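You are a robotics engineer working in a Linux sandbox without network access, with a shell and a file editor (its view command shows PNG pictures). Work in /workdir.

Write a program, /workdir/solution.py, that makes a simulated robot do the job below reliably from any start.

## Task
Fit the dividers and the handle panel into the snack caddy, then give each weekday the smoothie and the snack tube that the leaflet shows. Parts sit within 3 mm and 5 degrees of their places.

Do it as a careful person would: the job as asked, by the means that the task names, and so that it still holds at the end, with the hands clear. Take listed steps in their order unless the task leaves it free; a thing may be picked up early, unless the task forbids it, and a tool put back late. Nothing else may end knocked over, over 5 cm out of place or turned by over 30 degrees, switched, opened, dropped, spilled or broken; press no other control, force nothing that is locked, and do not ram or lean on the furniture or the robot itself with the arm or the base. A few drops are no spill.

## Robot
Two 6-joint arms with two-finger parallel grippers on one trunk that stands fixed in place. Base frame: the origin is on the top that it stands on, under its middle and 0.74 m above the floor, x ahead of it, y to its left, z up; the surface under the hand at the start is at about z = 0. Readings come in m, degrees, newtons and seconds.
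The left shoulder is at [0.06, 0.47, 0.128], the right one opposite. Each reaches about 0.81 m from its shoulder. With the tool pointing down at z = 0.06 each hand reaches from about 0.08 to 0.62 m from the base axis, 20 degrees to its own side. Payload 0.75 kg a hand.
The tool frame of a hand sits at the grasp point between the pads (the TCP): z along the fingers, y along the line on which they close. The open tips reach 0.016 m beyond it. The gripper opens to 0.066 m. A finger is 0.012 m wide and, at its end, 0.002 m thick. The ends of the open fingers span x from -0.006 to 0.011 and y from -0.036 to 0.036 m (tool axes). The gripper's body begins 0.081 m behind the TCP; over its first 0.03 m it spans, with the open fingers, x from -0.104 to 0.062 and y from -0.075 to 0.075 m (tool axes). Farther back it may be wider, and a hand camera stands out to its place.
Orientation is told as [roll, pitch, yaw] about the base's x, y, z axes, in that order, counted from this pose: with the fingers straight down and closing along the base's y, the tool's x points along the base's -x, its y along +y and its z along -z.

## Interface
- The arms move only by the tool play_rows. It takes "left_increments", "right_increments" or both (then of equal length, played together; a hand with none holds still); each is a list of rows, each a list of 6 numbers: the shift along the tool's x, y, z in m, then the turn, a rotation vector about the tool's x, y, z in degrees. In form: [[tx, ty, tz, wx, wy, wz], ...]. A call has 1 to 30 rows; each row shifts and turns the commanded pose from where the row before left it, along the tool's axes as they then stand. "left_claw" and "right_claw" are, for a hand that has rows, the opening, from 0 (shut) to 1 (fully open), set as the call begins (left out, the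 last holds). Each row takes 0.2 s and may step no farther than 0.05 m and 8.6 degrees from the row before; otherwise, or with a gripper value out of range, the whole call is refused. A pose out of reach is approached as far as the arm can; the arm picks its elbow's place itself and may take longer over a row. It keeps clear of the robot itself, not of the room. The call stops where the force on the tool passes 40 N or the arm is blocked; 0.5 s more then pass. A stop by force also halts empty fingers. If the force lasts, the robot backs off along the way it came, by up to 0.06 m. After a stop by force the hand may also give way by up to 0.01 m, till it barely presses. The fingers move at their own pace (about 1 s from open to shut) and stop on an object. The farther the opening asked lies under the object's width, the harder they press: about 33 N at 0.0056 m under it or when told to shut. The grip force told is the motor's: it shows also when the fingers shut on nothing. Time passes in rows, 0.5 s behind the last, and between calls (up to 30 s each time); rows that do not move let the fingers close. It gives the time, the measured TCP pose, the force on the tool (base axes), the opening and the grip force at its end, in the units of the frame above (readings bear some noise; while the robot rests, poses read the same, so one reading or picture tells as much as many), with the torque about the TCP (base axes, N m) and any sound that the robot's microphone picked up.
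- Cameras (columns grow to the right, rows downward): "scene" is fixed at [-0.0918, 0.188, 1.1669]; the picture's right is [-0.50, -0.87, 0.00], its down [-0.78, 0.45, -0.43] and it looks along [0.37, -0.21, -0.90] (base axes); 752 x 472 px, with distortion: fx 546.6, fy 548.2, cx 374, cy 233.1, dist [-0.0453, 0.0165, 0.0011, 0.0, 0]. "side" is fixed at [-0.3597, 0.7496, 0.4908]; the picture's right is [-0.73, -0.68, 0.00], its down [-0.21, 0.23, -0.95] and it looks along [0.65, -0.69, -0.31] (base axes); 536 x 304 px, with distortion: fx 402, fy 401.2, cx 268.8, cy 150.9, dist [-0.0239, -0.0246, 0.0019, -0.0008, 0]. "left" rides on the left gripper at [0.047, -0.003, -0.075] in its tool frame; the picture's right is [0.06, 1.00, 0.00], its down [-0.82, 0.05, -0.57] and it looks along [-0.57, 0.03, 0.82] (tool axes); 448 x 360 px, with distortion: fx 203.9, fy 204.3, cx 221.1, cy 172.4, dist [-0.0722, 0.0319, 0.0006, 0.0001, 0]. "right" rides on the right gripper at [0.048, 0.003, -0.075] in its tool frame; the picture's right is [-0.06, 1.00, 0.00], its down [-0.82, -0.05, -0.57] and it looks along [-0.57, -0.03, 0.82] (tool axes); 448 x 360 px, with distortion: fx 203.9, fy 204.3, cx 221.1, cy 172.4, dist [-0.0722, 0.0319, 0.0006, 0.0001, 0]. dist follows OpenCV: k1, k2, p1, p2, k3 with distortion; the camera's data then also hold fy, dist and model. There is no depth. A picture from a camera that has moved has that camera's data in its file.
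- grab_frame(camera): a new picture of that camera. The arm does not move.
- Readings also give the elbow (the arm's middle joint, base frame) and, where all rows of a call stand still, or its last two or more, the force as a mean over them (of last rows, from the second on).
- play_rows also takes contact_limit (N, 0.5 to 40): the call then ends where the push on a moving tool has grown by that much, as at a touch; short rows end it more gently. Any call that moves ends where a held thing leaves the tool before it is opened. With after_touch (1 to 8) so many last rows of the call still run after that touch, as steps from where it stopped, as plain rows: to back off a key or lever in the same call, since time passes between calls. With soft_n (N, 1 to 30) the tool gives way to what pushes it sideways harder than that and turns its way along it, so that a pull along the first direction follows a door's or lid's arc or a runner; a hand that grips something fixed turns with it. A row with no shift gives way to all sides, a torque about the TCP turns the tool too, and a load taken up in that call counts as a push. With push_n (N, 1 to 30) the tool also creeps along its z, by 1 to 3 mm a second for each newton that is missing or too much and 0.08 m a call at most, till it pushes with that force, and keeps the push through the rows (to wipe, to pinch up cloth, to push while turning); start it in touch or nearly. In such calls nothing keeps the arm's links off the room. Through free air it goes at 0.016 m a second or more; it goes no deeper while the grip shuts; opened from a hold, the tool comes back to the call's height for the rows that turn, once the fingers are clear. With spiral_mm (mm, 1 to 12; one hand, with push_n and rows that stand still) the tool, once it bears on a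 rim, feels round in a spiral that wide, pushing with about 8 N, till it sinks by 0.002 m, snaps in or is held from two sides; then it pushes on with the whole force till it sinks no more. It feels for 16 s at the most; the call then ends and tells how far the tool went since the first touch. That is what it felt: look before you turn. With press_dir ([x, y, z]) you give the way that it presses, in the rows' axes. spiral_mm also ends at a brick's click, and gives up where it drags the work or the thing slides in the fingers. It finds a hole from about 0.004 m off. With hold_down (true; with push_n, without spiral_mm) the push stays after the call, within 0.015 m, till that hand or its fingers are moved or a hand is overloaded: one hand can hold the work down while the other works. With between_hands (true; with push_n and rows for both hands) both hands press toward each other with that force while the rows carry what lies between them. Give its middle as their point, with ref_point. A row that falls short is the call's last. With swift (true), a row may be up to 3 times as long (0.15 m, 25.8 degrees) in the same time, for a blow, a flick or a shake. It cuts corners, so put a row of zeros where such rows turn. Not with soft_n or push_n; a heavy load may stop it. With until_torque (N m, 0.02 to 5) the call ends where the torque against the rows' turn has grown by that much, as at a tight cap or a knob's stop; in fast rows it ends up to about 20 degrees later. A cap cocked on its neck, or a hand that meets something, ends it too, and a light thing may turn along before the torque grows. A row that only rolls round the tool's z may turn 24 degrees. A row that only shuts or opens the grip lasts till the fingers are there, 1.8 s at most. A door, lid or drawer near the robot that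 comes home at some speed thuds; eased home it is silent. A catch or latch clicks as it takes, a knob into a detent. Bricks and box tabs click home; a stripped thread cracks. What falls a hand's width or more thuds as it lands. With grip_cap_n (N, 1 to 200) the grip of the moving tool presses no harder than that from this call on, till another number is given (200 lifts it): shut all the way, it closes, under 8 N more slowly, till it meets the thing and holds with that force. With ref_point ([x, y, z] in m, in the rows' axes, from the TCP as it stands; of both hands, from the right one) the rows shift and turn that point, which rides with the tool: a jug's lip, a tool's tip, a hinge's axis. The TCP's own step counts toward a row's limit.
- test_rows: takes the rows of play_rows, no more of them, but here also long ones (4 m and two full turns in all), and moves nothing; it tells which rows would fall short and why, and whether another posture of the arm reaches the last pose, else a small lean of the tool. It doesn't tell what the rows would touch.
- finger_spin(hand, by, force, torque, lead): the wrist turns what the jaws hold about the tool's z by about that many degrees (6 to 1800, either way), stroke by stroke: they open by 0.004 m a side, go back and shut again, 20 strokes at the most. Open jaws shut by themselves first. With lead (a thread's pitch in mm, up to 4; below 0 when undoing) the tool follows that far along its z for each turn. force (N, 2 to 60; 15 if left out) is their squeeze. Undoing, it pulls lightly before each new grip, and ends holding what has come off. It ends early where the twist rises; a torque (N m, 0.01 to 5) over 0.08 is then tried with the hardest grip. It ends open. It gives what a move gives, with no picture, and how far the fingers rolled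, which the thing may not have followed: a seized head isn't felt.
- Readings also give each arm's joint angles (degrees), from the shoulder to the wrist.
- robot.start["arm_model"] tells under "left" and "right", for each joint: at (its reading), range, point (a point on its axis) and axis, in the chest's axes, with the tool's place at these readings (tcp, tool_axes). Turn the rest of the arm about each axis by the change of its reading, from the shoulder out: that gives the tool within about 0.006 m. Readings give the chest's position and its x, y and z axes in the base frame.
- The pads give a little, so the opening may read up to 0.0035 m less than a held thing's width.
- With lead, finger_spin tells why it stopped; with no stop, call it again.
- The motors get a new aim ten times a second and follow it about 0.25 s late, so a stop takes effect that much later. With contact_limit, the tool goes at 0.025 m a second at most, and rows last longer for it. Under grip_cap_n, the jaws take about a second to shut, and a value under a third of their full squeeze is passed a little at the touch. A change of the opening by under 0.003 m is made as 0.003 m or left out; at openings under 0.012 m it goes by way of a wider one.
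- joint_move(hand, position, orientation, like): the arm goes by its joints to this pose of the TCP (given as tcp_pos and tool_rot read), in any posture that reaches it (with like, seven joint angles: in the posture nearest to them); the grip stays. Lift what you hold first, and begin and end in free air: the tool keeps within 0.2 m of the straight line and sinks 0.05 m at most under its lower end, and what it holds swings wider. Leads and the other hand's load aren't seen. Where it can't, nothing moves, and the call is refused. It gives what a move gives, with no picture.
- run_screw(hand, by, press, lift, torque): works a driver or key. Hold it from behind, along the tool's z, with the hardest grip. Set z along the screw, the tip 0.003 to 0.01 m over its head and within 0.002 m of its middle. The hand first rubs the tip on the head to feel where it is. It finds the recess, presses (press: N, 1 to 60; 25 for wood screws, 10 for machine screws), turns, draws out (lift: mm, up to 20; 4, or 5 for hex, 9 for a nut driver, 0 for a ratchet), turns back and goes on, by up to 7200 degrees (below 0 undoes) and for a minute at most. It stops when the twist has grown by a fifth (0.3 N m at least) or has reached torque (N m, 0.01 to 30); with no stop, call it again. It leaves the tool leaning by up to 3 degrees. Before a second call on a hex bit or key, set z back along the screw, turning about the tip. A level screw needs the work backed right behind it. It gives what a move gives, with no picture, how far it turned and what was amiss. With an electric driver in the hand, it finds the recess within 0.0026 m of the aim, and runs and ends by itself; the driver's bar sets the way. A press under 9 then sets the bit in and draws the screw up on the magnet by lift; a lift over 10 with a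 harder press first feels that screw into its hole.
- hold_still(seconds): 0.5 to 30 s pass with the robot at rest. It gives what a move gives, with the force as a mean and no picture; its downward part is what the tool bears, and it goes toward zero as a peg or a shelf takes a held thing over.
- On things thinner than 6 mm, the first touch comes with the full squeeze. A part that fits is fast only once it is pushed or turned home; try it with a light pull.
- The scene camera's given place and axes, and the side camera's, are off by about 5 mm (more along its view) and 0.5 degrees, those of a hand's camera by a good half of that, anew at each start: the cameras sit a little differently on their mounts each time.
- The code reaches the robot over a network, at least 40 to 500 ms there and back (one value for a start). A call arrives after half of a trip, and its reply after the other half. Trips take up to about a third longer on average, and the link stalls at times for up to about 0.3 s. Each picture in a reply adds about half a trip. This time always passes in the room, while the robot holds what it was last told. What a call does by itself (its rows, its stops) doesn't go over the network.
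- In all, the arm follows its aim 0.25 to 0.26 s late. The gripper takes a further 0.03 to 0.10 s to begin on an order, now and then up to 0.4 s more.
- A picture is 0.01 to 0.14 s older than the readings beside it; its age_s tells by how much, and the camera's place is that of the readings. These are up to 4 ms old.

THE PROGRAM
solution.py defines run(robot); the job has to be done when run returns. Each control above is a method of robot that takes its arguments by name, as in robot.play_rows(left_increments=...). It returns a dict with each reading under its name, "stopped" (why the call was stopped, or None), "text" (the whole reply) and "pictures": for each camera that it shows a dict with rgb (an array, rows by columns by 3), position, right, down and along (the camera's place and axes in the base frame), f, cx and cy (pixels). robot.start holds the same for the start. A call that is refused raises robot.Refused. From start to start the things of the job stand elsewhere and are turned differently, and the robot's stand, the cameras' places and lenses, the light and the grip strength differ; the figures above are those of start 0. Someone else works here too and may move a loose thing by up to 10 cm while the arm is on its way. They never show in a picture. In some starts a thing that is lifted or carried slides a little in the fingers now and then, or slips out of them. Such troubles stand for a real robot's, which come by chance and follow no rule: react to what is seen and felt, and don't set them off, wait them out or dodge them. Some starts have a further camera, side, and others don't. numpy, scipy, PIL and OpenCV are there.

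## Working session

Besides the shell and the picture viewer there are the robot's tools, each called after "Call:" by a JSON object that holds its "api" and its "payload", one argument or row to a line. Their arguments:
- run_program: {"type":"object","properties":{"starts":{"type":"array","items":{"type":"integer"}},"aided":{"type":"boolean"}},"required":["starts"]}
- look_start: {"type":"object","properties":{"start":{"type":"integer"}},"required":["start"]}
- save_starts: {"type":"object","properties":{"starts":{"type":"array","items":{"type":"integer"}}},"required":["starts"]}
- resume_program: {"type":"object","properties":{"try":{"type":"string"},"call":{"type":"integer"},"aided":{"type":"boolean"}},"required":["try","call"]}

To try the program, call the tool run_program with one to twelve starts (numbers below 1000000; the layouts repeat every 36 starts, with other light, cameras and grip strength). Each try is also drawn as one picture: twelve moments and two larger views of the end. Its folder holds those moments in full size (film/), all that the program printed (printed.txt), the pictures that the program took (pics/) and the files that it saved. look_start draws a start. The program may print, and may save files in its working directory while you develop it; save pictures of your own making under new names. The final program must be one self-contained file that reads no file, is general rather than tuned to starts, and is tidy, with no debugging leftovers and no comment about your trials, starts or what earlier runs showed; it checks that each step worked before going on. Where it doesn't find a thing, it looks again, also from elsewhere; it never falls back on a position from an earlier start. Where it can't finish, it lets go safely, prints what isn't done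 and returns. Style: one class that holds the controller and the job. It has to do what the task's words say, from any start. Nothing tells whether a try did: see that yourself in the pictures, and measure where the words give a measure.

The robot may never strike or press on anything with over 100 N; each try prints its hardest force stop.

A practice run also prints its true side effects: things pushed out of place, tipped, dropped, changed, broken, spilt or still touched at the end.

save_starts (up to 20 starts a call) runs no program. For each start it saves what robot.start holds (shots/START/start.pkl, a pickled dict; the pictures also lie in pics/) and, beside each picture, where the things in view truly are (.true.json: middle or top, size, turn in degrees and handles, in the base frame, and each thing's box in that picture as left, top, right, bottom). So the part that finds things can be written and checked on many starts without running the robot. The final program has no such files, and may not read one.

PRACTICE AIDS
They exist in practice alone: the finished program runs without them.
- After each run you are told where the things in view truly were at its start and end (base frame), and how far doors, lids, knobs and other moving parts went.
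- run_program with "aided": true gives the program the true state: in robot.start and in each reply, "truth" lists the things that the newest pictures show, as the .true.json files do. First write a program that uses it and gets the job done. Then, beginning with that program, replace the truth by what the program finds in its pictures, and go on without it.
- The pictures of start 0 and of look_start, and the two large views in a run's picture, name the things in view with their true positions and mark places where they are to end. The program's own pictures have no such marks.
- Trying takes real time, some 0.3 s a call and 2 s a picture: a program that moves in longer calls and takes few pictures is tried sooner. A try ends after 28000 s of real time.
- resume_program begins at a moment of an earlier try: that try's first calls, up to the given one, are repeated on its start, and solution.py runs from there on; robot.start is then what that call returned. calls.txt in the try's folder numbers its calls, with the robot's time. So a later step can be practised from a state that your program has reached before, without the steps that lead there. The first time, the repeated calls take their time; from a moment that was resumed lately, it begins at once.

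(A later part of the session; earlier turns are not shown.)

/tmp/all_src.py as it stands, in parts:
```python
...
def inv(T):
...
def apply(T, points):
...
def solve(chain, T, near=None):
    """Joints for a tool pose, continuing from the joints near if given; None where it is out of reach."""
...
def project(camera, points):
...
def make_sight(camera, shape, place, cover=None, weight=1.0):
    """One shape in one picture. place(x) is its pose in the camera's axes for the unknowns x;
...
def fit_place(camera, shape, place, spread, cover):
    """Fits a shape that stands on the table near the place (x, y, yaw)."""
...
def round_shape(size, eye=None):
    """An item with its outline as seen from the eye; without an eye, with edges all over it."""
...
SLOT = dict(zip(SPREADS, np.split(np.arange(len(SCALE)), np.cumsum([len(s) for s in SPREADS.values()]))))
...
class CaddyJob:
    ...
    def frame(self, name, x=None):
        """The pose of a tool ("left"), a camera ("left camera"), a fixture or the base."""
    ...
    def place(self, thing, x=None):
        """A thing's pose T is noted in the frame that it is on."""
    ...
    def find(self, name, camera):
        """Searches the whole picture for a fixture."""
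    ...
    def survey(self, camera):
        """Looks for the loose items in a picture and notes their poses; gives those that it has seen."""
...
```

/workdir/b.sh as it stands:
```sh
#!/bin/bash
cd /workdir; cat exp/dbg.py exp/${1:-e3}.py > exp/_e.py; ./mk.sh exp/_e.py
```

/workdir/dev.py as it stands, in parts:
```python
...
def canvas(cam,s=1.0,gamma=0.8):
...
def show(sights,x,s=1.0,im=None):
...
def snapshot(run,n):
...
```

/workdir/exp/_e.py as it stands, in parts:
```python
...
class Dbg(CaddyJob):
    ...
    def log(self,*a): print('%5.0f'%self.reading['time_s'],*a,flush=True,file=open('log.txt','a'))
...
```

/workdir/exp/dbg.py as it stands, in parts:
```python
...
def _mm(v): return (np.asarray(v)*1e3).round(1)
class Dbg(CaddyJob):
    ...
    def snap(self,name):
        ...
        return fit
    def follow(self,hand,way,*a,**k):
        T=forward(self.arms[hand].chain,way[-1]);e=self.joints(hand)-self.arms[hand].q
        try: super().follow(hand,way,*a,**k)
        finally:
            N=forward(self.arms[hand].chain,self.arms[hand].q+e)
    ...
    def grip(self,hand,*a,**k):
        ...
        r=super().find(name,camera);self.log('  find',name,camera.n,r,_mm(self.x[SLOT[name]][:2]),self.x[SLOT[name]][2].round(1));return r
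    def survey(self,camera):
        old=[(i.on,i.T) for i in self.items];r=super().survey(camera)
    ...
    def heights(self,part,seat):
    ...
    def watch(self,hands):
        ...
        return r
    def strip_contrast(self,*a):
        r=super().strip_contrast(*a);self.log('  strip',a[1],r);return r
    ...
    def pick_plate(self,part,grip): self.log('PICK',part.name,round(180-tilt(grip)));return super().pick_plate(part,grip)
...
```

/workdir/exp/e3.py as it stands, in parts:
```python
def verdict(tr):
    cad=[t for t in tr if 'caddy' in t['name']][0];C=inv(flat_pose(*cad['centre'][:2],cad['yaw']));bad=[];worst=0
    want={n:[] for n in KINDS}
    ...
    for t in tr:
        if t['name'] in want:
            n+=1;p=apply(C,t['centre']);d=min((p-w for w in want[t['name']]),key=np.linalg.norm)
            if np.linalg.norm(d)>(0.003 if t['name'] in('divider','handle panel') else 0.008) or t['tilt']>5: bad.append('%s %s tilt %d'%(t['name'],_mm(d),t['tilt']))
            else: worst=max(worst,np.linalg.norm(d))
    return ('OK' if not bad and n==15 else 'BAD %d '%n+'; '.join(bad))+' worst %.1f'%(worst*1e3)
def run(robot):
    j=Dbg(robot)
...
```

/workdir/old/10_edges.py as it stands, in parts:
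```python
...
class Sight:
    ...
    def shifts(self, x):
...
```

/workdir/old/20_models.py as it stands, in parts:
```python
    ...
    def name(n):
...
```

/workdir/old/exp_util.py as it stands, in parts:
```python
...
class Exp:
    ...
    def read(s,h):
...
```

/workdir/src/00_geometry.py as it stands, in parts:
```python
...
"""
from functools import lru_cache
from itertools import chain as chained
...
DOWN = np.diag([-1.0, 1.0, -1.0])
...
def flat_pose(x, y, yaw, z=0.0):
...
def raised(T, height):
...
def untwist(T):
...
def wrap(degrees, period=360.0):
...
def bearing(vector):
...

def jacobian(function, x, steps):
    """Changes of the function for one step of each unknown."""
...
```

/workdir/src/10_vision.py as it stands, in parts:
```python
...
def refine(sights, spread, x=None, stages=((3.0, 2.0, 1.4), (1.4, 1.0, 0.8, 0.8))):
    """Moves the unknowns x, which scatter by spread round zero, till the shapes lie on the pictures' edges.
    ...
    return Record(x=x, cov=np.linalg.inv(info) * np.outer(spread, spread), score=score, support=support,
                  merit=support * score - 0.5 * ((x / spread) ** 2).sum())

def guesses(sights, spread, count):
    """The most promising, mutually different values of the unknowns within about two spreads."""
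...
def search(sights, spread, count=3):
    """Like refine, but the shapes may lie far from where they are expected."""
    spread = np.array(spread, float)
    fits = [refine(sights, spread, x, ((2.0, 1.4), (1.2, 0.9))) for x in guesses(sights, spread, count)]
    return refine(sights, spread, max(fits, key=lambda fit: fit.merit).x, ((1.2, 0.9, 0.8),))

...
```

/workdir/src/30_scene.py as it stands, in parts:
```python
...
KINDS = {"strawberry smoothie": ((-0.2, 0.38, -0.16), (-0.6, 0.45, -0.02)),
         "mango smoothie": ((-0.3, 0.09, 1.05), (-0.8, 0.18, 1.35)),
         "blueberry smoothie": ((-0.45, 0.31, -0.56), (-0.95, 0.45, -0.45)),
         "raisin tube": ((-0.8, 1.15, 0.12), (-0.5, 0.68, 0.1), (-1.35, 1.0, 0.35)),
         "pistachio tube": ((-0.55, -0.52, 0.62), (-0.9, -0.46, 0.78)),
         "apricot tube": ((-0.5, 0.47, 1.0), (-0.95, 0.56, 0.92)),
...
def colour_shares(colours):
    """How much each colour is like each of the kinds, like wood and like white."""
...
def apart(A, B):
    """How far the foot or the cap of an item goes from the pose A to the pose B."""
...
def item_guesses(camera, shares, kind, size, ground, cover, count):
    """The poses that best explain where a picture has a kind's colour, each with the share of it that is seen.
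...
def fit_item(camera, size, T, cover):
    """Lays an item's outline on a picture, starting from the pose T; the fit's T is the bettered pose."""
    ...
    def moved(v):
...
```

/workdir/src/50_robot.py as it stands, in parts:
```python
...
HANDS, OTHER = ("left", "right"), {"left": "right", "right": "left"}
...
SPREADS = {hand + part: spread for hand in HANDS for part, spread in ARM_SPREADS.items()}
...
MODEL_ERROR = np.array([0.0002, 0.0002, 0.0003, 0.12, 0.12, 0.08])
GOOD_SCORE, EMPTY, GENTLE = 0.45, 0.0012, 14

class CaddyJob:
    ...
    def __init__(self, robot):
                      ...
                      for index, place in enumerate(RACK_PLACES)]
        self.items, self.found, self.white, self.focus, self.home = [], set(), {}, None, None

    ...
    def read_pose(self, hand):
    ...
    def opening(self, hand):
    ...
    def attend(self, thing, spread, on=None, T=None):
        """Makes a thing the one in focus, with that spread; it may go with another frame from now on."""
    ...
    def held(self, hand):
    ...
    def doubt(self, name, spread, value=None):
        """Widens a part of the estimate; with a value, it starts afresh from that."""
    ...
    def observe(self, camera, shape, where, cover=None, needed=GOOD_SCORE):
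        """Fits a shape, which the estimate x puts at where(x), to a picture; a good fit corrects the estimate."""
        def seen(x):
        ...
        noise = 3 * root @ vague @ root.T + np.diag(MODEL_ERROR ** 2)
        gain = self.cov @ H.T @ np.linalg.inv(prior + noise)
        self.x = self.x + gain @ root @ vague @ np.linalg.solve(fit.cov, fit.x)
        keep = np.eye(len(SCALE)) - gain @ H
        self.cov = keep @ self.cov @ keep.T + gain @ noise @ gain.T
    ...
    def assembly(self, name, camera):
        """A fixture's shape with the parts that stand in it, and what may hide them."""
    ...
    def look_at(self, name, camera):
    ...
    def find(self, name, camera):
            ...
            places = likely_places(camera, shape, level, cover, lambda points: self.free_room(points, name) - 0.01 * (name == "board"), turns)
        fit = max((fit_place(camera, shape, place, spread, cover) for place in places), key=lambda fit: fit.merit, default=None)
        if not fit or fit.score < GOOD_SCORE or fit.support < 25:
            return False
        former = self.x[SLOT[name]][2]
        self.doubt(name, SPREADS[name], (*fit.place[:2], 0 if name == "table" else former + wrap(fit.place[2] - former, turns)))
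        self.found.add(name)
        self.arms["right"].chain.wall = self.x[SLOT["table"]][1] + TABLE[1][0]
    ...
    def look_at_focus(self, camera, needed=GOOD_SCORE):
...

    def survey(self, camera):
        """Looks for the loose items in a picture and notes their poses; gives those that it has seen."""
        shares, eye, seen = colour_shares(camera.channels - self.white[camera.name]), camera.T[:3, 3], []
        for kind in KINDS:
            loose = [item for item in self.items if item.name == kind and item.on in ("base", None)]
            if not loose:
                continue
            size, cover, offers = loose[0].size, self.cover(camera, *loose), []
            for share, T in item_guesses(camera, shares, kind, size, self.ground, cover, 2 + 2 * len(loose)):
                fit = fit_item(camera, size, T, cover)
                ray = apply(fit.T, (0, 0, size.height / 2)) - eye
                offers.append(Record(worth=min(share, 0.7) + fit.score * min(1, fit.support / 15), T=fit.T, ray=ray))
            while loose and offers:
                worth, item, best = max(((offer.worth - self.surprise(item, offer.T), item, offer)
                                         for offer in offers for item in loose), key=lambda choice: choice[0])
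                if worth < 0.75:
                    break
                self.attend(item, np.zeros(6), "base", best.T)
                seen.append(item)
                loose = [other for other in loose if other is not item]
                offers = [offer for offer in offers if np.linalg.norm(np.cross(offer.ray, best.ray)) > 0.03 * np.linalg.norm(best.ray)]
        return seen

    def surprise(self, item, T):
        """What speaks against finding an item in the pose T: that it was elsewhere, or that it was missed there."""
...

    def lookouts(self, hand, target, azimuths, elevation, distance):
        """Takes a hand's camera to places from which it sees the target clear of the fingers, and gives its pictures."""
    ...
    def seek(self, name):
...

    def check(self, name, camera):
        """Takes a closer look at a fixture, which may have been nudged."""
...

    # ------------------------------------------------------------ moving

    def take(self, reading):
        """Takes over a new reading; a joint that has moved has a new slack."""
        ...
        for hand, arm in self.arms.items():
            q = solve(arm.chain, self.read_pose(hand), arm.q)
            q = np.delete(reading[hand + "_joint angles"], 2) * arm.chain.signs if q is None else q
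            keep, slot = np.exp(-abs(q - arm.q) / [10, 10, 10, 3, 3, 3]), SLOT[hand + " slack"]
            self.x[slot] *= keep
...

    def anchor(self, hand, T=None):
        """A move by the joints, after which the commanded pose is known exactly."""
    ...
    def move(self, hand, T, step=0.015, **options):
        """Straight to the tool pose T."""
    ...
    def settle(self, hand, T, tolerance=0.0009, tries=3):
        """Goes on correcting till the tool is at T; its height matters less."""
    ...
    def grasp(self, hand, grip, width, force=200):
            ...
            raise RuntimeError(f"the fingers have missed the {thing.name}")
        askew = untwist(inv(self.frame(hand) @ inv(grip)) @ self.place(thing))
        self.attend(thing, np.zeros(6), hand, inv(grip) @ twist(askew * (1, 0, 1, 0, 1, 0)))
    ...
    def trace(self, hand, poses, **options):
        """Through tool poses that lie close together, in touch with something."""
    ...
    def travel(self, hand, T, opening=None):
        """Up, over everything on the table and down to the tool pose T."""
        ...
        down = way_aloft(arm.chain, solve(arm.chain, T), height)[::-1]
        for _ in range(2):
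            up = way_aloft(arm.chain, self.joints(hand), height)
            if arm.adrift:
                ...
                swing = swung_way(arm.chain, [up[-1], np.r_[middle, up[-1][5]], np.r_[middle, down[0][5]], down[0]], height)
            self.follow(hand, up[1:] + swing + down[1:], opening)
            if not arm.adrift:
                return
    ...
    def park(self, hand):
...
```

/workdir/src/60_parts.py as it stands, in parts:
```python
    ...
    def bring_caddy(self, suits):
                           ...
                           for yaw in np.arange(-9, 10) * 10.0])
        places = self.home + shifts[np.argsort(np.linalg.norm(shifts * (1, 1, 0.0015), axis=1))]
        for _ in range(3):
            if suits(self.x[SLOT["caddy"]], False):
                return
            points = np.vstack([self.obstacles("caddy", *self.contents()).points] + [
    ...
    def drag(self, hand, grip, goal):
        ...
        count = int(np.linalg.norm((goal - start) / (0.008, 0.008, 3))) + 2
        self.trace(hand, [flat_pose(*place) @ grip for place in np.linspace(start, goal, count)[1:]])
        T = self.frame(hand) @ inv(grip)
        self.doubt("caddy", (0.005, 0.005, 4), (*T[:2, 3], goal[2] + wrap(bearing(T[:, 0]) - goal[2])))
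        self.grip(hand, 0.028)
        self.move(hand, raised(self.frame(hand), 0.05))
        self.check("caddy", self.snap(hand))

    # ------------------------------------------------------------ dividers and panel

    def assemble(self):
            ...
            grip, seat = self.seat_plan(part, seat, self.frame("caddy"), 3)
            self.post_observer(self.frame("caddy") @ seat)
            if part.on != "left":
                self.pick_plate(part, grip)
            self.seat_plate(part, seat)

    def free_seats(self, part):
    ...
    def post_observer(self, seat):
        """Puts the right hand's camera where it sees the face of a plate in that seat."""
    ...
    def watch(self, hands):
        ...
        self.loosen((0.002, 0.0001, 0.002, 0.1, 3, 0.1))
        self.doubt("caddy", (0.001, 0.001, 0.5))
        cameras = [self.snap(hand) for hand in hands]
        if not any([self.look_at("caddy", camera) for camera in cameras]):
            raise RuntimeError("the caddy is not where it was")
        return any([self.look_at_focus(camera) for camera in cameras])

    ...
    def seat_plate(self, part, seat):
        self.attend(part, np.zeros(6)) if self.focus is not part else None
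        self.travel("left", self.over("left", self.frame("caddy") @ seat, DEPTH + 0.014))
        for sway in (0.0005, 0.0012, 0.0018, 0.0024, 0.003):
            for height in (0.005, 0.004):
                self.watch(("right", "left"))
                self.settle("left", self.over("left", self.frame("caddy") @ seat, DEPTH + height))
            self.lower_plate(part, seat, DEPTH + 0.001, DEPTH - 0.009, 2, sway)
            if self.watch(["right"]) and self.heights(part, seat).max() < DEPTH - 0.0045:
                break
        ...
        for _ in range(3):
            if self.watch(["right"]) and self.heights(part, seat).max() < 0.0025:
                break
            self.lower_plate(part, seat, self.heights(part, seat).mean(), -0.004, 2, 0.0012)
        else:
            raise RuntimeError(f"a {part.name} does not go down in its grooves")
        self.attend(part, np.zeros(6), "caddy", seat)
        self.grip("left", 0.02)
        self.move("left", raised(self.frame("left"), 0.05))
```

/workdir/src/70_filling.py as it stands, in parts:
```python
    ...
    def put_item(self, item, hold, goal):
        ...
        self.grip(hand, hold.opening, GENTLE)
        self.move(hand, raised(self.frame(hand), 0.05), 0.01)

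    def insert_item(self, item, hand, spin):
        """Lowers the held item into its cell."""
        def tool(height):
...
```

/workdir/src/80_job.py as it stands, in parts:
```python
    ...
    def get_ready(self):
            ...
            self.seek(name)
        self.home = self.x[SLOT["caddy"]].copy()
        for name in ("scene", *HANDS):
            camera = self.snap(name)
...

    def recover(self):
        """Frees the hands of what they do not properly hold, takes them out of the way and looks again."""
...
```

View /workdir/v/a.png

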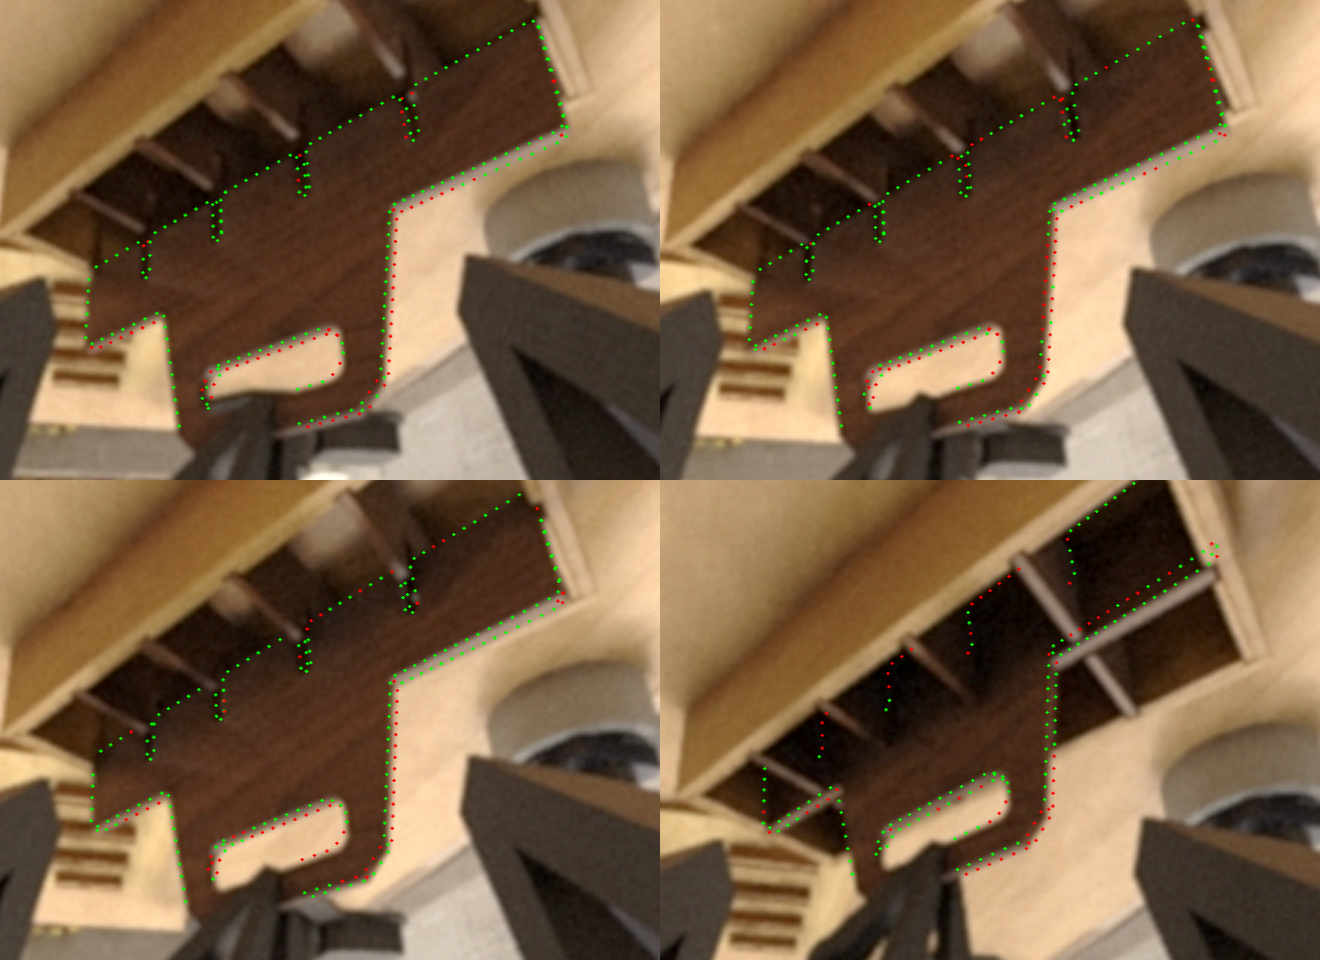

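```bash
cd /workdir && python3 - <<'E'
import re
p='src/10_vision.py';s=open(p).read()
s=s.replace("""    fits = [refine(sights, spread, x, ((2.0, 1.4), (1.2, 0.9))) for x in guesses(sights, spread, count)]
""","""    fits = [refine(sights, spread, x, ((2.0, 1.4), (1.2, 0.9))) for x in (None, *guesses(sights, spread, count))]
""")
s=s.replace("merit=support * score - 0.5 * ((x / spread) ** 2).sum())","merit=support * score - ((x / spread) ** 2).sum())")
open(p,'w').write(s)
p='src/50_robot.py';s=open(p).read()
s=s.replace("""        gain = self.cov @ H.T @ np.linalg.inv(prior + noise)
        self.x = self.x + gain @ root @ vague @ np.linalg.solve(fit.cov, fit.x)
""","""        news = root @ vague @ np.linalg.solve(fit.cov, fit.x)
        fit.surprise = news @ np.linalg.solve(prior + noise, news)
        gain = self.cov @ H.T @ np.linalg.inv(prior + noise)
        self.x = self.x + gain @ news
""")
open(p,'w').write(s)
E
cat > t32.py <<'E'
exec(open("dev.py").read())
import re
for run in sys.argv[1:]:
    want={}
    for l in open(f'runs/{run}/log.txt'):
        m=re.search(r'obs (\d+) (\w+) +e(\d+)',l)
        if m: want.setdefault(int(m[1]),[]).append(int(m[3]))
    out=[]
    for n,es in want.items():
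        j,cam,tr=snapshot(run,n)
        if cam.name=='scene camera' or 'caddy' not in j.found: continue
        e=len(j.assembly('caddy',cam)[0].edges)
        if e not in es: continue
        if not any(j.held(h) for h in HANDS): j.doubt('caddy',(.001,.001,.5))
        f=j.look_at('caddy',cam);out.append(('c',n,f and f.score,f and f.surprise))
        if len(es)>1 and j.focus and j.focus.on in HANDS:
            f=j.look_at_focus(cam);out.append(('f',n,f and f.score,f and f.surprise))
    for k in 'cf':
        v=[o for o in out if o[0]==k and o[2]]
        print(run,k,len(v),'score',np.percentile([o[2] for o in v],[0,10,50]),'chi',np.percentile([o[3] for o in v],[50,90]).round(1),[(o[1],round(float(o[2]),2),round(o[3])) for o in v if o[3]>20 or (k=='c' and o[2]<.6)],'fail',[o[1] for o in out if o[0]==k and not o[2]])
E
(python3 t32.py 015_start0 015_start1 015_start13 > /tmp/o1 &  python3 t32.py 015_start22 015_start34 015_start7 014_start2 > /tmp/o2; wait; cat /tmp/o1 /tmp/o2)
```

```text
015_start0 c 62 score [0.545 0.678 0.751] chi [1.2 3.4] [(14, 0.55, 40)] fail [15]
015_start0 f 39 score [0.678 0.722 0.848] chi [0.3 1.4] [] fail [55, 56, 57, 70, 71, 72, 85, 86, 87, 100, 101]
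015_start1 c 42 score [0.669 0.685 0.731] chi [0.8 2.9] [] fail []
015_start1 f 36 score [0.647 0.672 0.724] chi [0.6 2.8] [] fail []
015_start13 c 60 score [0.594 0.652 0.709] chi [1.5 4.2] [(87, 0.59, 3), (88, 0.6, 2), (89, 0.6, 1)] fail []
015_start13 f 54 score [0.617 0.681 0.761] chi [0.7 3.6] [] fail []
015_start22 c 53 score [0.594 0.612 0.656] chi [1.9 4.5] [(46, 0.59, 3), (74, 0.63, 49), (75, 0.63, 42)] fail []
015_start22 f 47 score [0.564 0.58  0.661] chi [1.7 9.4] [] fail []
015_start34 c 3 score [0.706 0.708 0.718] chi [1.2 6.3] [] fail []Traceback (most recent call last):
  File "/workdir/t32.py", line 20, in <module>
    print(run,k,len(v),'score',np.percentile([o[2] for o in v],[0,10,50]),'chi',np.percentile([o[3] for o in v],[50,90]).round(1),[(o[1],round(float(o[2]),2),round(o[3])) for o in v if o[3]>20 or (k=='c' and o[2]<.6)],'fail',[o[1] for o in out if o[0]==k and not o[2]])
                               ~~~~~~~~~~~~~^^^^^^^^^^^^^^^^^^^^^^^^^^^^^
    return _quantile_unchecked(
        a, q, axis, out, overwrite_input, method, keepdims, weights)
    return _ureduce(a,
                    func=_quantile_ureduce_func,
    ...<5 lines>...
                    overwrite_input=overwrite_input,
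                    method=method)
    r = func(a, **kwargs)
    result = _quantile(arr,
                       quantiles=q,
    ...<2 lines>...
                       out=out,
                       weights=wgt)
    slices_having_nans = np.isnan(arr[-1, ...])
                                  ~~~^^^^^^^^^
IndexError: index -1 is out of bounds for axis 0 with size 0
```

```bash
cd /workdir && grep -E "obs (5[3-8]) " runs/015_start0/log.txt | sed -E 's/ +/ /g' | cut -c1-120; grep -n -B8 -A6 "DRAG" runs/015_start34/log.txt | head -0; awk '/DRAG/{f=1} f{print; if(++n>16) exit}' runs/015_start34/log.txt | sed -E 's/ +/ /g' | cut -c1-130; python3 t29.py 015_start0 015_start34 | tail -12 | cut -c1-200
```

```text
 236 obs 53 left e174 0.70/398 [-0.5 0.1 -0. ] [-0. 0.2 -0.1]
 236 obs 53 left e36 0.88/105 [-0. -0. -0.] [-0. 0.5 -0. ]
 241 obs 54 right e174 0.74/75 [-0.2 -0.1 0. ] [0. 0. 0.]
 241 obs 54 right e36 0.86/31 [-0.3 0.1 0.1] [ 0. -0.4 0. ]
 245 obs 55 right e174 0.83/72 [-0.5 -1.2 0. ] [0. 0. 0.3]
 245 obs 55 right e36 FAILED 0.67/4 [0. 0. 0.] [0. 0. 0.]
 249 obs 56 right e174 0.84/75 [-0.5 -1. 0. ] [0. 0. 0.2]
 249 obs 56 right e36 FAILED 0.94/5 [0. 0. 0.] [0. 0. 0.]
 254 obs 57 right e174 0.81/74 [-0.4 -1. 0. ] [0. 0. 0.2]
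 254 obs 57 right e36 FAILED 0.82/5 [0. 0. 0.] [0. 0. 0.]
 275 obs 58 scene e174 0.77/244 [-0. 0. 0.] [-0. 0. 0.]
 30 DRAG left [-30. 0.] -20.0
 37 go right 24 [ 300. -470. 300.] miss [-0.3 -0.9 2.6] [ 0.3 -0.2 -0.1] F [2.0, 1.2, 3.7] o66.0
 43 go left 28 [285. -34. 97.] miss [-5.4 -4. 10.4] [-0.7 -0.7 0.7] F [2.3, -4.9, 2.2] o27.9
 43 obs 14 left e66 0.72/295 [-1.1 -5.9 -0.6] [-1. -0.2 -0.8]
 45 go left 2 [284. -32. 82.] miss [-3. -0.7 -6.9] [0. 0.5 0.4] F [0.2, -2.4, 2.4] o27.9
 46 go left 1 [284. -32. 82.] miss [-0.6 0.8 -5.8] [0.3 0.3 0. ] F [0.8, -2.1, -1.7] o27.9
 48 go left 1 [284. -32. 82.] miss [-0. 0.4 -1.8] [0.1 0.3 0. ] F [0.5, 0.5, -3.1] o27.9
 49 go left 3 [284. -32. 48.] miss [-0.3 1.9 0.3] [ 0. 0.2 -0.1] F [-0.2, -0.1, 1.8] o27.9
 51 grip left [0] -> 0.0086 32.0
 53 go left 8 [255. -15. 48.] miss [ 7.5 3.9 -1.5] [ 0.1 0.2 -1.4] F [4.8, -9.3, -0.4] o8.8
 54 grip left [0.03] -> 0.0275 0.1
 56 go left 4 [258. -12. 95.] miss [ 0.4 0.5 -2.5] [ 0.2 0.1 -0. ] F [-0.1, 0.6, -2.8] o27.5
 56 obs 15 left e66 0.49/187 [ 3.9 6.6 -8.4] [-2. 0.4 0.6]
 56 dragged, off [17.7 -6.5] 2.2
 62 go right 20 [221. -59. 219.] miss [ 51.7 -35.1 11. ] [ 6.5 -0.7 6.3] F [8.7, -28.6, 8.8] ADRIFT o61.2
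 65 go right 2 [221. -59. 219.] miss [ 54.5 -35.1 9. ] [ 7. -0.8 6.6] F [1.2, 0.1, 1.8] ADRIFT o65.3
 65 TROUBLE RuntimeError('the right arm has stopped: stopped in row 3 (right hand): the arm was blocked (hand on the other arm); t
015_start0 ['n14 t34 moved [-50. -22.  -1.]', 'n15 t45 moved [-5. 29.  5.]', 'n19 t72 moved [27. 11. 15.]'] 
   scores [0.65 0.74 0.75 0.82] low [(0.35, 130, 15, 'right'), (0.55, 191, 14, 'right'), (0.65, 165, 24, 'left'), (0.65, 179, 26, 'left'), (0.65, 287, 35, 'left')]
015_start34 ['n15 t56 moved [-28.   3. -18.]'] 
   scores [0.51 0.6  0.72 0.74] low [(0.49, 187, 15, 'left'), (0.72, 295, 14, 'left'), (0.74, 281, 13, 'right')]
```

```bash
cd /workdir && cat > t33.py <<'E'
exec(open("dev.py").read())
ims=[]
for run,n in (('015_start34',15),('015_start0',14)):
    j,cam,tr=snapshot(run,n)
    c=[t for t in tr if 'caddy' in t['name']][0];print(c['centre'],c['yaw'],j.x[SLOT['caddy']],np.sqrt(np.diag(j.cov))[SLOT['caddy']])
    j.doubt('caddy',(.001,.001,.5))
    for k in range(2):
        t=time.time()
        f=j.look_at('caddy',cam) if k==0 else j.find('caddy',cam)
        print(k,f if k else f and (f.score,f.support,f.surprise),j.x[SLOT['caddy']],time.time()-t)
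        shape,cover=j.assembly('caddy',cam)
        s=make_sight(cam,shape,lambda z: inv(j.frame(cam.name))@j.frame('caddy'),cover)
        ims.append(show([s],np.zeros(6),1.4))
cv2.imwrite('v/a.png',np.vstack([np.hstack(ims[i:i+2]) for i in range(0,len(ims),2)]))
E
python3 t33.py
```

```text
[0.305, -0.039, 0.028] -117.0 [  0.31   -0.036 241.995] [0.005 0.005 4.   ]
0 (np.float64(0.7061799255671087), 280.49466643525557, np.float64(0.6844369892620378)) [  0.31   -0.039 242.737] 0.23934078216552734
1 True [  0.31   -0.039 242.742] 1.1074485778808594
[0.168, -0.092, 0.028] 12.0 [ 0.219 -0.072 12.851] [0.003 0.002 0.604]
0 (np.float64(0.545346390034505), 191.08937506809053, np.float64(39.76843359877862)) [ 0.221 -0.076 12.614] 0.14675211906433105
1 True [ 0.172 -0.088 12.579] 1.1685614585876465
```

View /workdir/v/a.png

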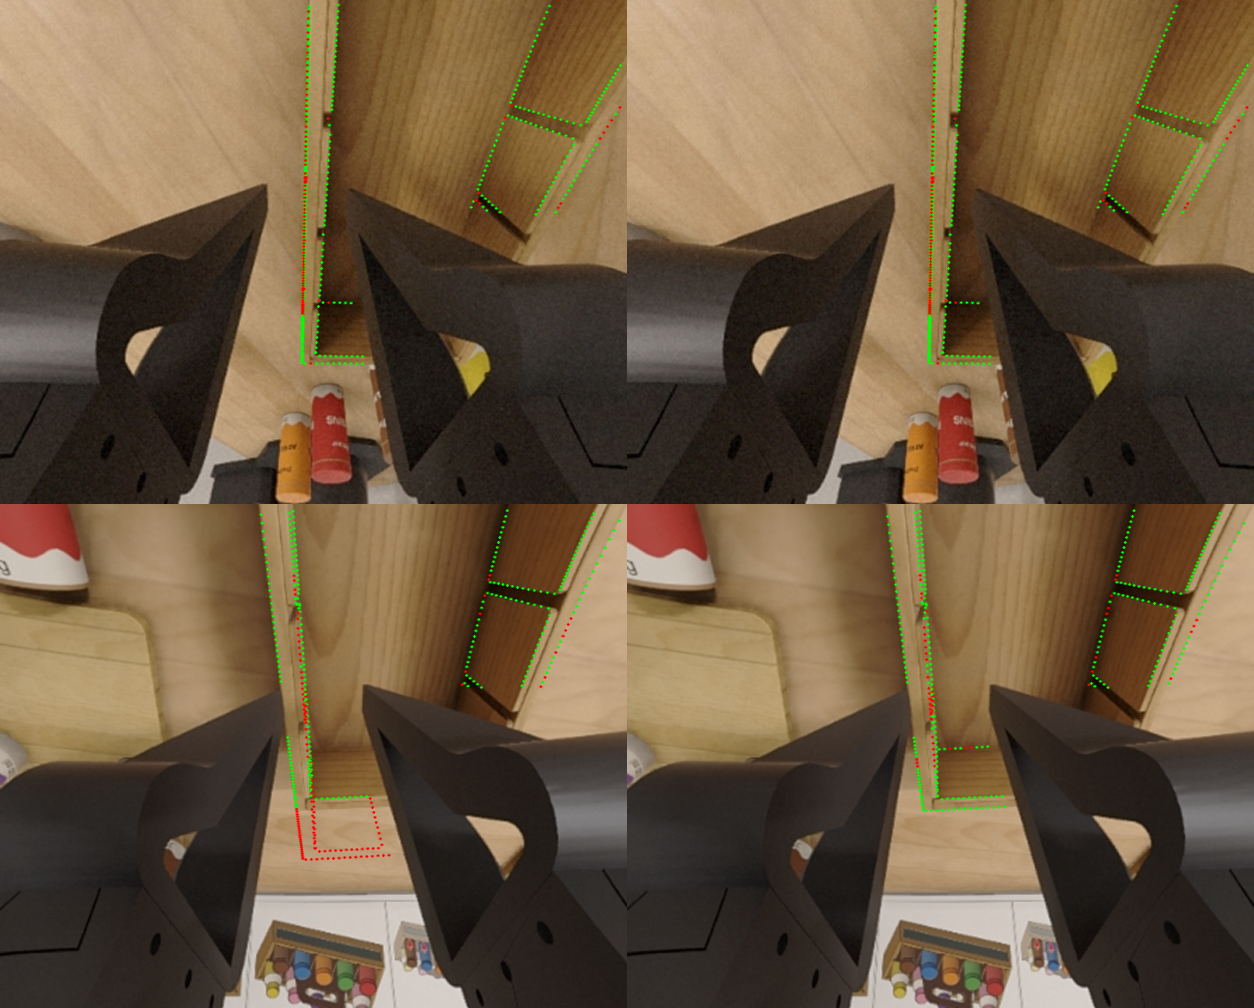

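```bash
cd /workdir && grep -E "survey|MOVE|TROUBLE" runs/015_start1/log.txt | sed -E 's/ +/ /g' | cut -c1-260; cat > t34.py <<'E'
exec(open("dev.py").read())
run=sys.argv[1];ims=[]
for n in map(int,sys.argv[2:]):
    j,cam,tr=snapshot(run,n)
    seen=j.survey(cam);s=2.0 if cam.name[0]=='s' else 1.4
    im=canvas(cam,s)
    for it in j.items:
        if it.on!='base': continue
        T=j.place(it);sh=round_shape(it.size,apply(inv(T),cam.T[:3,3]))
        si=make_sight(cam,sh,lambda z: inv(cam.T)@T,None)
        if any(it is o for o in seen): show([si],np.zeros(6),s,im)
        p=project(cam,apply(T,(0,0,.05)))*s;cv2.putText(im,it.name[:3],tuple(map(int,p)),0,.5,(255,255,255) if any(it is o for o in seen) else (255,0,0),1,cv2.LINE_AA)
    if cam.name[0]=='s':
        p=project(cam,np.array([.3,-.33,0]))*s;x,y=int(np.clip(p[0]-313,0,im.shape[1]-627)),int(np.clip(p[1]-252,0,im.shape[0]-504));im=im[y:y+504,x:x+627]
    ims.append(cv2.resize(im,(627,504)))
while len(ims)%2: ims.append(ims[0]*0)
cv2.imwrite('v/a.png',np.vstack([np.hstack(ims[i:i+2]) for i in range(0,len(ims),2)]))
E
```

```text
 22 survey 12 scene blu:new[ 411. -248.] man:new[ 396. -400.] str_:new[ 471. -393.] str:new[ 295. -480.] man:new[ 437. -176.] apr:new[ 255. -348.] pis:new[ 335. -380.] cas:new[ 335. -314.] rai:new[ 164. -257.] alm:new[ 292. -247.] unknown []
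 256 survey 59 scene blu:5 man:4 str_:5 str:4 man:5 apr:4 pis:4 cas:4 rai:5 alm:4 unknown []
 256 MOVE blueberry smoothie right 10 gaps [22. 9.5] cell
 261 survey 60 right blu:3 str_:6 str:260 man:3 unknown []
 288 MOVE mango smoothie right 10 gaps [22. 9.7] cell
 293 survey 65 right man:3 str_:2 man:4 pis:3 cas:4 unknown []
 319 MOVE strawberry smoothie right 10 gaps [22. 10.1] cell
 324 survey 70 right str_:3 man:3 unknown []
 324 TROUBLE RuntimeError('a strawberry smoothie is not where it was')
```

```bash
cd /workdir && python3 t34.py 015_start1 59 60 65 70
```

```text
(no output)
```

View /workdir/v/a.png

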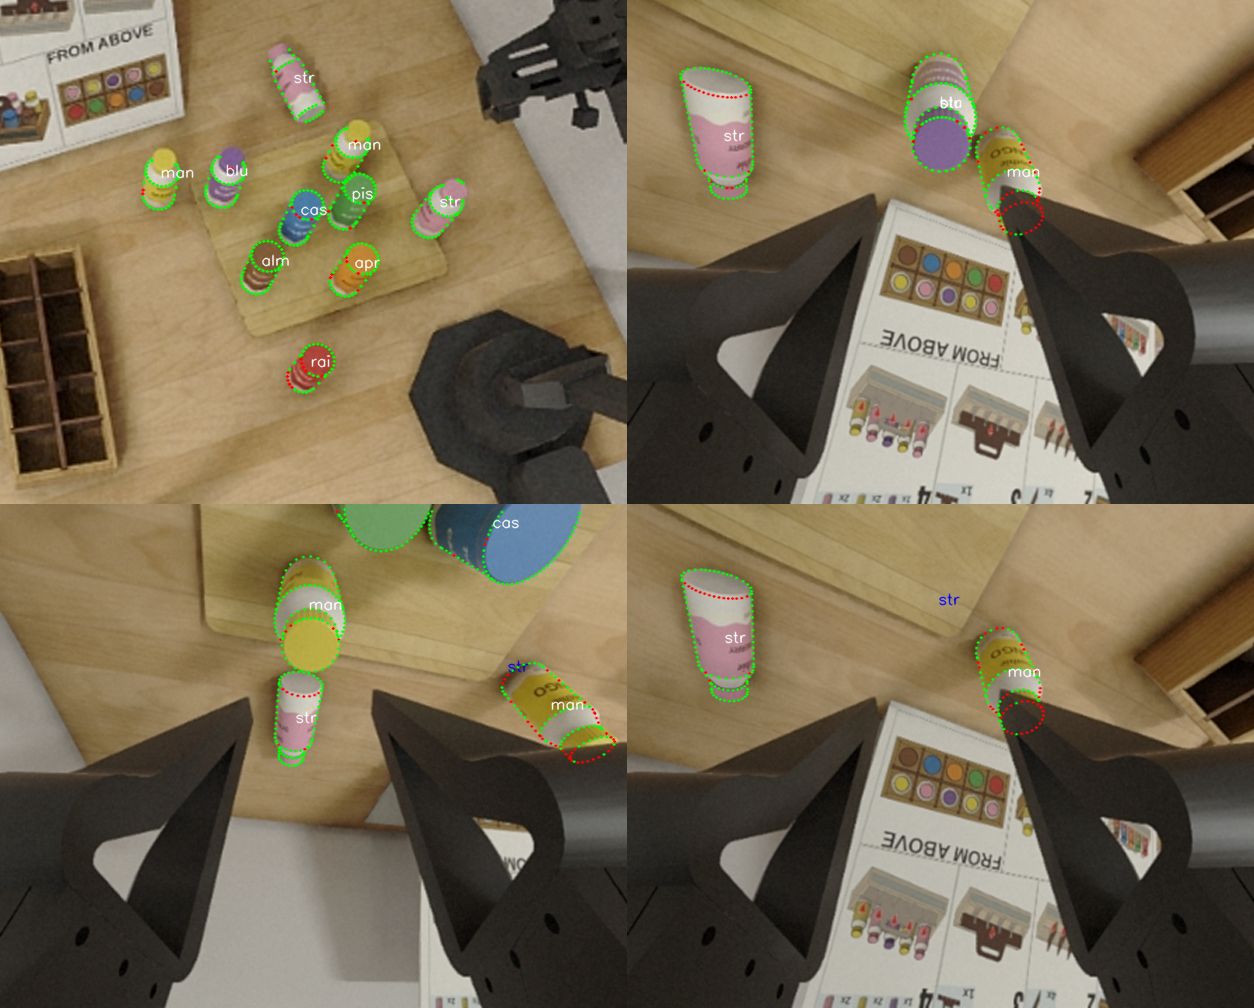

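```bash
cd /workdir && python3 - <<'E'
def sub(p,*pairs):
    s=open(p).read()
    for a,b in pairs:
        assert s.count(a)==1,(p,a[:60],s.count(a))
        s=s.replace(a,b)
    open(p,'w').write(s)
def cut(p,a,b,new):
    s=open(p).read();i=s.index(a);k=s.index(b,i+1) if b else len(s)
    open(p,'w').write(s[:i]+new+s[k:])
open('ed.py','w').write('''def sub(p,*pairs):
    s=open(p).read()
    for a,b in pairs:
        assert s.count(a)==1,(p,a[:60],s.count(a))
        s=s.replace(a,b)
    open(p,'w').write(s)
def cut(p,a,b,new):
    s=open(p).read();i=s.index(a);k=s.index(b,i+1) if b else len(s)
    open(p,'w').write(s[:i]+new+s[k:])
R,P,F,J='src/50_robot.py','src/60_parts.py','src/70_filling.py','src/80_job.py'
''')
R,P,F,J='src/50_robot.py','src/60_parts.py','src/70_filling.py','src/80_job.py'
sub(R,("GOOD_SCORE, EMPTY, GENTLE = 0.45, 0.0012, 14","GOOD_SCORE, SURE_SCORE, EMPTY, GENTLE = 0.45, 0.58, 0.0012, 14"),
("""        fit.surprise = news @ np.linalg.solve(prior + noise, news)
""","""        if news @ np.linalg.solve(prior + noise, news) > 25:
            return None
"""),
("a good fit corrects the estimate.","a good and credible fit corrects the estimate."),
("""        fit = max((fit_place(camera, shape, place, spread, cover) for place in places), key=lambda fit: fit.merit, default=None)
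        if not fit or fit.score < GOOD_SCORE or fit.support < 25:
            return False
        former = self.x[SLOT[name]][2]
        self.doubt(name, SPREADS[name], (*fit.place[:2], 0 if name == "table" else former + wrap(fit.place[2] - former, turns)))
""","""        former, fits = self.x[SLOT[name]], [fit_place(camera, shape, place, spread, cover) for place in places]
        if name in self.found:
            fits.append(fit_place(camera, shape, former, spread, cover))
            fits[-1].merit *= 1.15
        fit = max(fits, key=lambda fit: fit.merit, default=None)
        if not fit or fit.score < GOOD_SCORE or fit.support < 25:
            return False
        place = np.r_[fit.place[:2], 0 if name == "table" else former[2] + wrap(fit.place[2] - former[2], turns)]
        self.doubt(name, SPREADS[name], place)
        if name == "caddy" and (name not in self.found or shifted(former, place) > 0.02):
            self.home = self.home + place - former
"""),
('self.focus, self.home = [], set(), {}, None, None','self.focus, self.home = [], set(), {}, None, np.zeros(3)'),
("""            q = solve(arm.chain, self.read_pose(hand), arm.q)
            q = np.delete(reading[hand + "_joint angles"], 2) * arm.chain.signs if q is None else q
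""","""            told = np.delete(reading[hand + "_joint angles"], 2) * arm.chain.signs
            q = solve(arm.chain, self.read_pose(hand), told)
            q = told if q is None or abs(q - told).max() > 3 else q
"""),
("""            self.follow(hand, up[1:] + swing + down[1:], opening)
""","""            self.follow(hand, up[1:] + swing + ([] if arm.adrift else down[1:]), opening, free=not arm.adrift)
"""),
("""        for _ in range(2):
            up = way_aloft""","""        for _ in range(3):
            up = way_aloft"""),
("""        askew = untwist(""","""        thing.taken = Record(width=self.opening(hand), force=force, tool=self.frame(hand), on=thing.on, T=thing.T)
        askew = untwist("""),
)
cut(R,"    def survey(","    def lookouts(",'''    def survey(self, camera):
        """Looks for the loose items in a picture and notes their poses; gives those that it has seen."""
        shares, eye, offers, taken = colour_shares(camera.channels - self.white[camera.name]), camera.T[:3, 3], [], []
        for kind in KINDS:
            loose = [item for item in self.items if item.name == kind and item.on in ("base", None)]
            if not loose:
                continue
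            size, cover = loose[0].size, self.cover(camera, *loose)
            for share, T in item_guesses(camera, shares, kind, size, self.ground, cover, 2 + 2 * len(loose)):
                fit = fit_item(camera, size, T, cover)
                worth, ray = min(share, 0.7) + fit.score * min(1, fit.support / 15), apply(fit.T, (0, 0, size.height / 2)) - eye
                offers += [Record(item=item, worth=worth - self.surprise(item, fit.T), T=fit.T, ray=ray) for item in loose]
        for offer in sorted(offers, key=lambda offer: -offer.worth):
            if offer.worth > 0.75 and not any(clash(offer, other) for other in taken):
                self.attend(offer.item, np.zeros(6), "base", offer.T)
                taken.append(offer)
        return [offer.item for offer in taken]

    def surprise(self, item, T):
        """What speaks against finding an item in the pose T: that it was elsewhere, or that it was missed there."""
        missed, way = sum(apart(T, other) < 0.03 for other in item.missed), apart(T, item.T)
        return 0.15 * missed + (min(3 * way, 0.22) + 0.4 * (way > 0.16) if item.on else 0.15)

''')
cut(R,"    def check(","    # ------------------------------------------------------------ moving",'''    def check(self, name, *cameras):
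        """Takes a closer look at a fixture, which may have been nudged or moved."""
        self.doubt(name, (0.001, 0.001, 0.5))
        fits, before = [self.look_at(name, camera) for camera in cameras], self.x[SLOT[name]]
        if not any(fit and fit.score > SURE_SCORE for fit in fits):
            if not any(self.find(name, camera) for camera in cameras) or shifted(before, self.x[SLOT[name]]) > 0.012:
                raise RuntimeError(f"the {name} is not where it was")

''')
cut(R,"    def anchor(","    def follow(",'''    def anchor(self, hand):
        """A move by the joints to where the tool is, after which the commanded pose is known exactly."""
        arm, T = self.arms[hand], self.read_pose(hand)
        turn, q = Rotation.from_matrix(T[:3, :3] @ DOWN).as_euler("xyz", degrees=True), solve(arm.chain, T)
        like = np.insert((arm.q if q is None else q) * arm.chain.signs, 2, 0.0)
        with suppress(self.robot.Refused):
            self.take(self.robot.joint_move(hand=hand, position=T[:3, 3].tolist(), orientation=turn.tolist(), like=like.tolist()))
            arm.command, arm.adrift = T, False

''')
sub('src/00_geometry.py',("from functools import","from contextlib import suppress\nfrom functools import"),
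("def jacobian(",'''def shifted(a, b):
    """About how far a fixture's ends go from the place a to the place b, each given as x, y and yaw."""
    return np.linalg.norm((b - a) * (1, 1, 0.0015), axis=-1)


def jacobian('''))
open('src/30_scene.py','a').write('''

def clash(a, b):
    """Whether two sightings, each of an item along a ray from the eye, cannot both be true."""
    in_line = np.linalg.norm(np.cross(a.ray, b.ray)) < 0.03 * np.linalg.norm(b.ray)
    return a.item is b.item or np.linalg.norm(a.ray - b.ray) < 0.03 or (in_line and a.item.name == b.item.name)
''')
sub(P,("""        places = self.home + shifts[np.argsort(np.linalg.norm(shifts * (1, 1, 0.0015), axis=1))]
        for _ in range(3):
""","""        for _ in range(3):
            places = self.home + shifts[np.argsort(shifted(0, shifts))]
"""),
("""        self.trace(hand, [flat_pose(*place) @ grip for place in np.linspace(start, goal, count)[1:]])
        T = self.frame(hand) @ inv(grip)
        self.doubt("caddy", (0.005, 0.005, 4), (*T[:2, 3], goal[2] + wrap(bearing(T[:, 0]) - goal[2])))
""","""        try:
            self.trace(hand, [flat_pose(*place) @ grip for place in np.linspace(start, goal, count)[1:]])
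        finally:
            T = self.frame(hand) @ inv(grip)
            self.doubt("caddy", (0.005, 0.005, 4), (*T[:2, 3], goal[2] + wrap(bearing(T[:, 0]) - goal[2])))
"""),
("""        self.move(hand, raised(self.frame(hand), 0.05))
        self.check("caddy", self.snap(hand))
""","""        self.move(hand, raised(self.frame(hand), 0.05))
        self.check("caddy", self.snap(hand))
        self.park(hand)
"""),
("""            self.post_observer(self.frame("caddy") @ seat)
            if part.on != "left":
                self.pick_plate(part, grip)
""","""            if part.on != "left":
                self.pick_plate(part, grip)
            self.post_observer(self.frame("caddy") @ seat)
"""),
("""        self.doubt("caddy", (0.001, 0.001, 0.5))
        cameras = [self.snap(hand) for hand in hands]
        if not any([self.look_at("caddy", camera) for camera in cameras]):
            raise RuntimeError("the caddy is not where it was")
""","""        cameras = [self.snap(hand) for hand in hands]
        self.check("caddy", *cameras)
"""),
("""        self.attend(part, np.zeros(6)) if self.focus is not part else None
""","""        if self.focus is not part:
            self.attend(part, np.zeros(6))
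"""),
("""        for sway in (0.0005, 0.0012, 0.0018, 0.0024, 0.003):""","""        for sway in (0.001, 0.0018, 0.0024, 0.003, 0.0024):"""),
("""            if self.watch(["right"]) and self.heights(part, seat).max() < 0.0025:
                break
""","""            self.watch(("right", "left"))
            if self.heights(part, seat).max() < 0.0025:
                break
"""),
("""        self.attend(part, np.zeros(6), "caddy", seat)
        self.grip("left", 0.02)
        self.move("left", raised(self.frame("left"), 0.05))
""","""        self.attend(part, np.zeros(6), "caddy", seat)
        self.grip("left", 0.03)
        self.move("left", raised(self.frame("left"), 0.05))
        self.confirm(part, ("right", "left"), (0.0005, 0.0005, 0.002, 0.2, 1.5, 0.2))

    def confirm(self, thing, hands, spread):
        """Whether a thing that has been let go is seen to sit where it belongs in the caddy."""
        cameras, T = [self.snap(hand) for hand in hands], thing.T
        self.check("caddy", *cameras)
        self.attend(thing, spread)
        seen = any([self.look_at_focus(camera) for camera in cameras])
        self.off = untwist(inv(self.frame("caddy") @ T) @ self.place(thing))
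        self.attend(thing, np.zeros(6), T=T)
        return seen
"""))
sub(F,("""        self.move(hand, raised(self.frame(hand), 0.05), 0.01)
""","""        self.move(hand, raised(self.frame(hand), 0.05), 0.01)
        if goal.cell:
            self.confirm(item, [hand], (0.002, 0.002, 0.003, 2, 2, 0.01))
"""),
("""        self.travel(hand, raised(self.place(item) @ hold.grip.spin @ hold.grip.T, 0.04), hold.opening) if hold is better else \\
            self.move(hand, raised(self.place(item) @ hold.grip.spin @ hold.grip.T, 0.03), opening=hold.opening)
""","""        if hold is better:
            self.travel(hand, raised(self.place(item) @ hold.grip.spin @ hold.grip.T, 0.04), hold.opening)
        else:
            self.move(hand, raised(self.place(item) @ hold.grip.spin @ hold.grip.T, 0.03))
"""))
sub(J,("""        self.home = self.x[SLOT["caddy"]].copy()
""",""))
cut(J,"    def recover(","def run(robot)",'''    def free_hands(self):
        """Feels whether each hand still has its load; an empty one opens."""
        for hand in HANDS:
            thing = self.held(hand)
            if thing and abs(self.grip(hand, 0, thing.taken.force) - thing.taken.width) > 0.6 * thing.taken.width:
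                thing.on = None
            if not self.held(hand):
                self.grip(hand, max(self.opening(hand) + 0.008, 0.02))

    def recover(self):
        """Takes the hands out of the way and looks again."""
        self.free_hands()
        self.seek("caddy")
        if any(part.on == "rack" for part in self.parts):
            self.seek("rack")

    def persist(self, step, tries):
        for attempt in range(tries):
            try:
                if attempt:
                    self.recover()
                return step()
            except (RuntimeError, self.robot.Refused):
                if attempt == tries - 1:
                    raise

    def put_back(self, hand):
        """Sets a held thing down where it was taken from."""
        taken = self.held(hand).taken
        self.travel(hand, raised(taken.tool, 0.03))
        self.settle(hand, raised(taken.tool, 0.02))
        self.move(hand, taken.tool, 0.004, free=False)
        self.attend(self.held(hand), np.zeros(6), taken.on, taken.T)
        self.grip(hand, taken.width + 0.012)

    def run(self):
        try:
            for step, tries in ((self.get_ready, 2), (self.read_leaflet, 2), (self.find_front, 3), (self.assemble, 6),
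                                (self.return_caddy, 3), (self.fill, 12)):
                self.persist(step, tries)
        except (RuntimeError, self.robot.Refused) as trouble:
            left_out = [thing.name for thing in self.parts + self.items if thing.on != "caddy"]
            print(f"Not done, as {trouble}. Not in the caddy:", ", ".join(left_out + ["all snacks"] * (not self.items)))
        for hand in HANDS:
            with suppress(RuntimeError, self.robot.Refused):
                if self.held(hand):
                    self.put_back(hand)
            with suppress(RuntimeError, self.robot.Refused):
                self.park(hand)


''')
sub('exp/dbg.py',("    def strip_contrast(","""    def confirm(self,*a):
        r=super().confirm(*a);self.log('  confirm',r,_mm(self.off[:3]),self.off[3:].round(1));return r
    def strip_contrast("""))
sub('exp/e3.py',("bad.append('%s %s tilt %d'%(t['name'],_mm(d),t['tilt']))","bad.append('%s %d/%d'%(t['name'][:3],np.linalg.norm(d)*1e3,t['tilt']))"))
E
./b.sh; python3 t34.py 015_start1 60 >/dev/null && echo ok
```

```text
1855 solution.py
ok
  File "<stdin>", line 166
    ""","""        self.attend(part, np.zeros(6), "caddy", seat)
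        ^^^^^^^^^^^^^^^^^^^^^^^^^^^^^^^^^^^^^^^^^^^^^^^^^^^^^^^^
SyntaxError: invalid syntax. Perhaps you forgot a comma?
```

```bash
cd /tmp/bash_jobs.$UID && ls -t | head -3 && ls $(ls -t | sed -n 2p); grep -l "def clash" */* 2>/dev/null | head
```

```text
df4cbc0e6e2b
df4cbc0e6e2b
```

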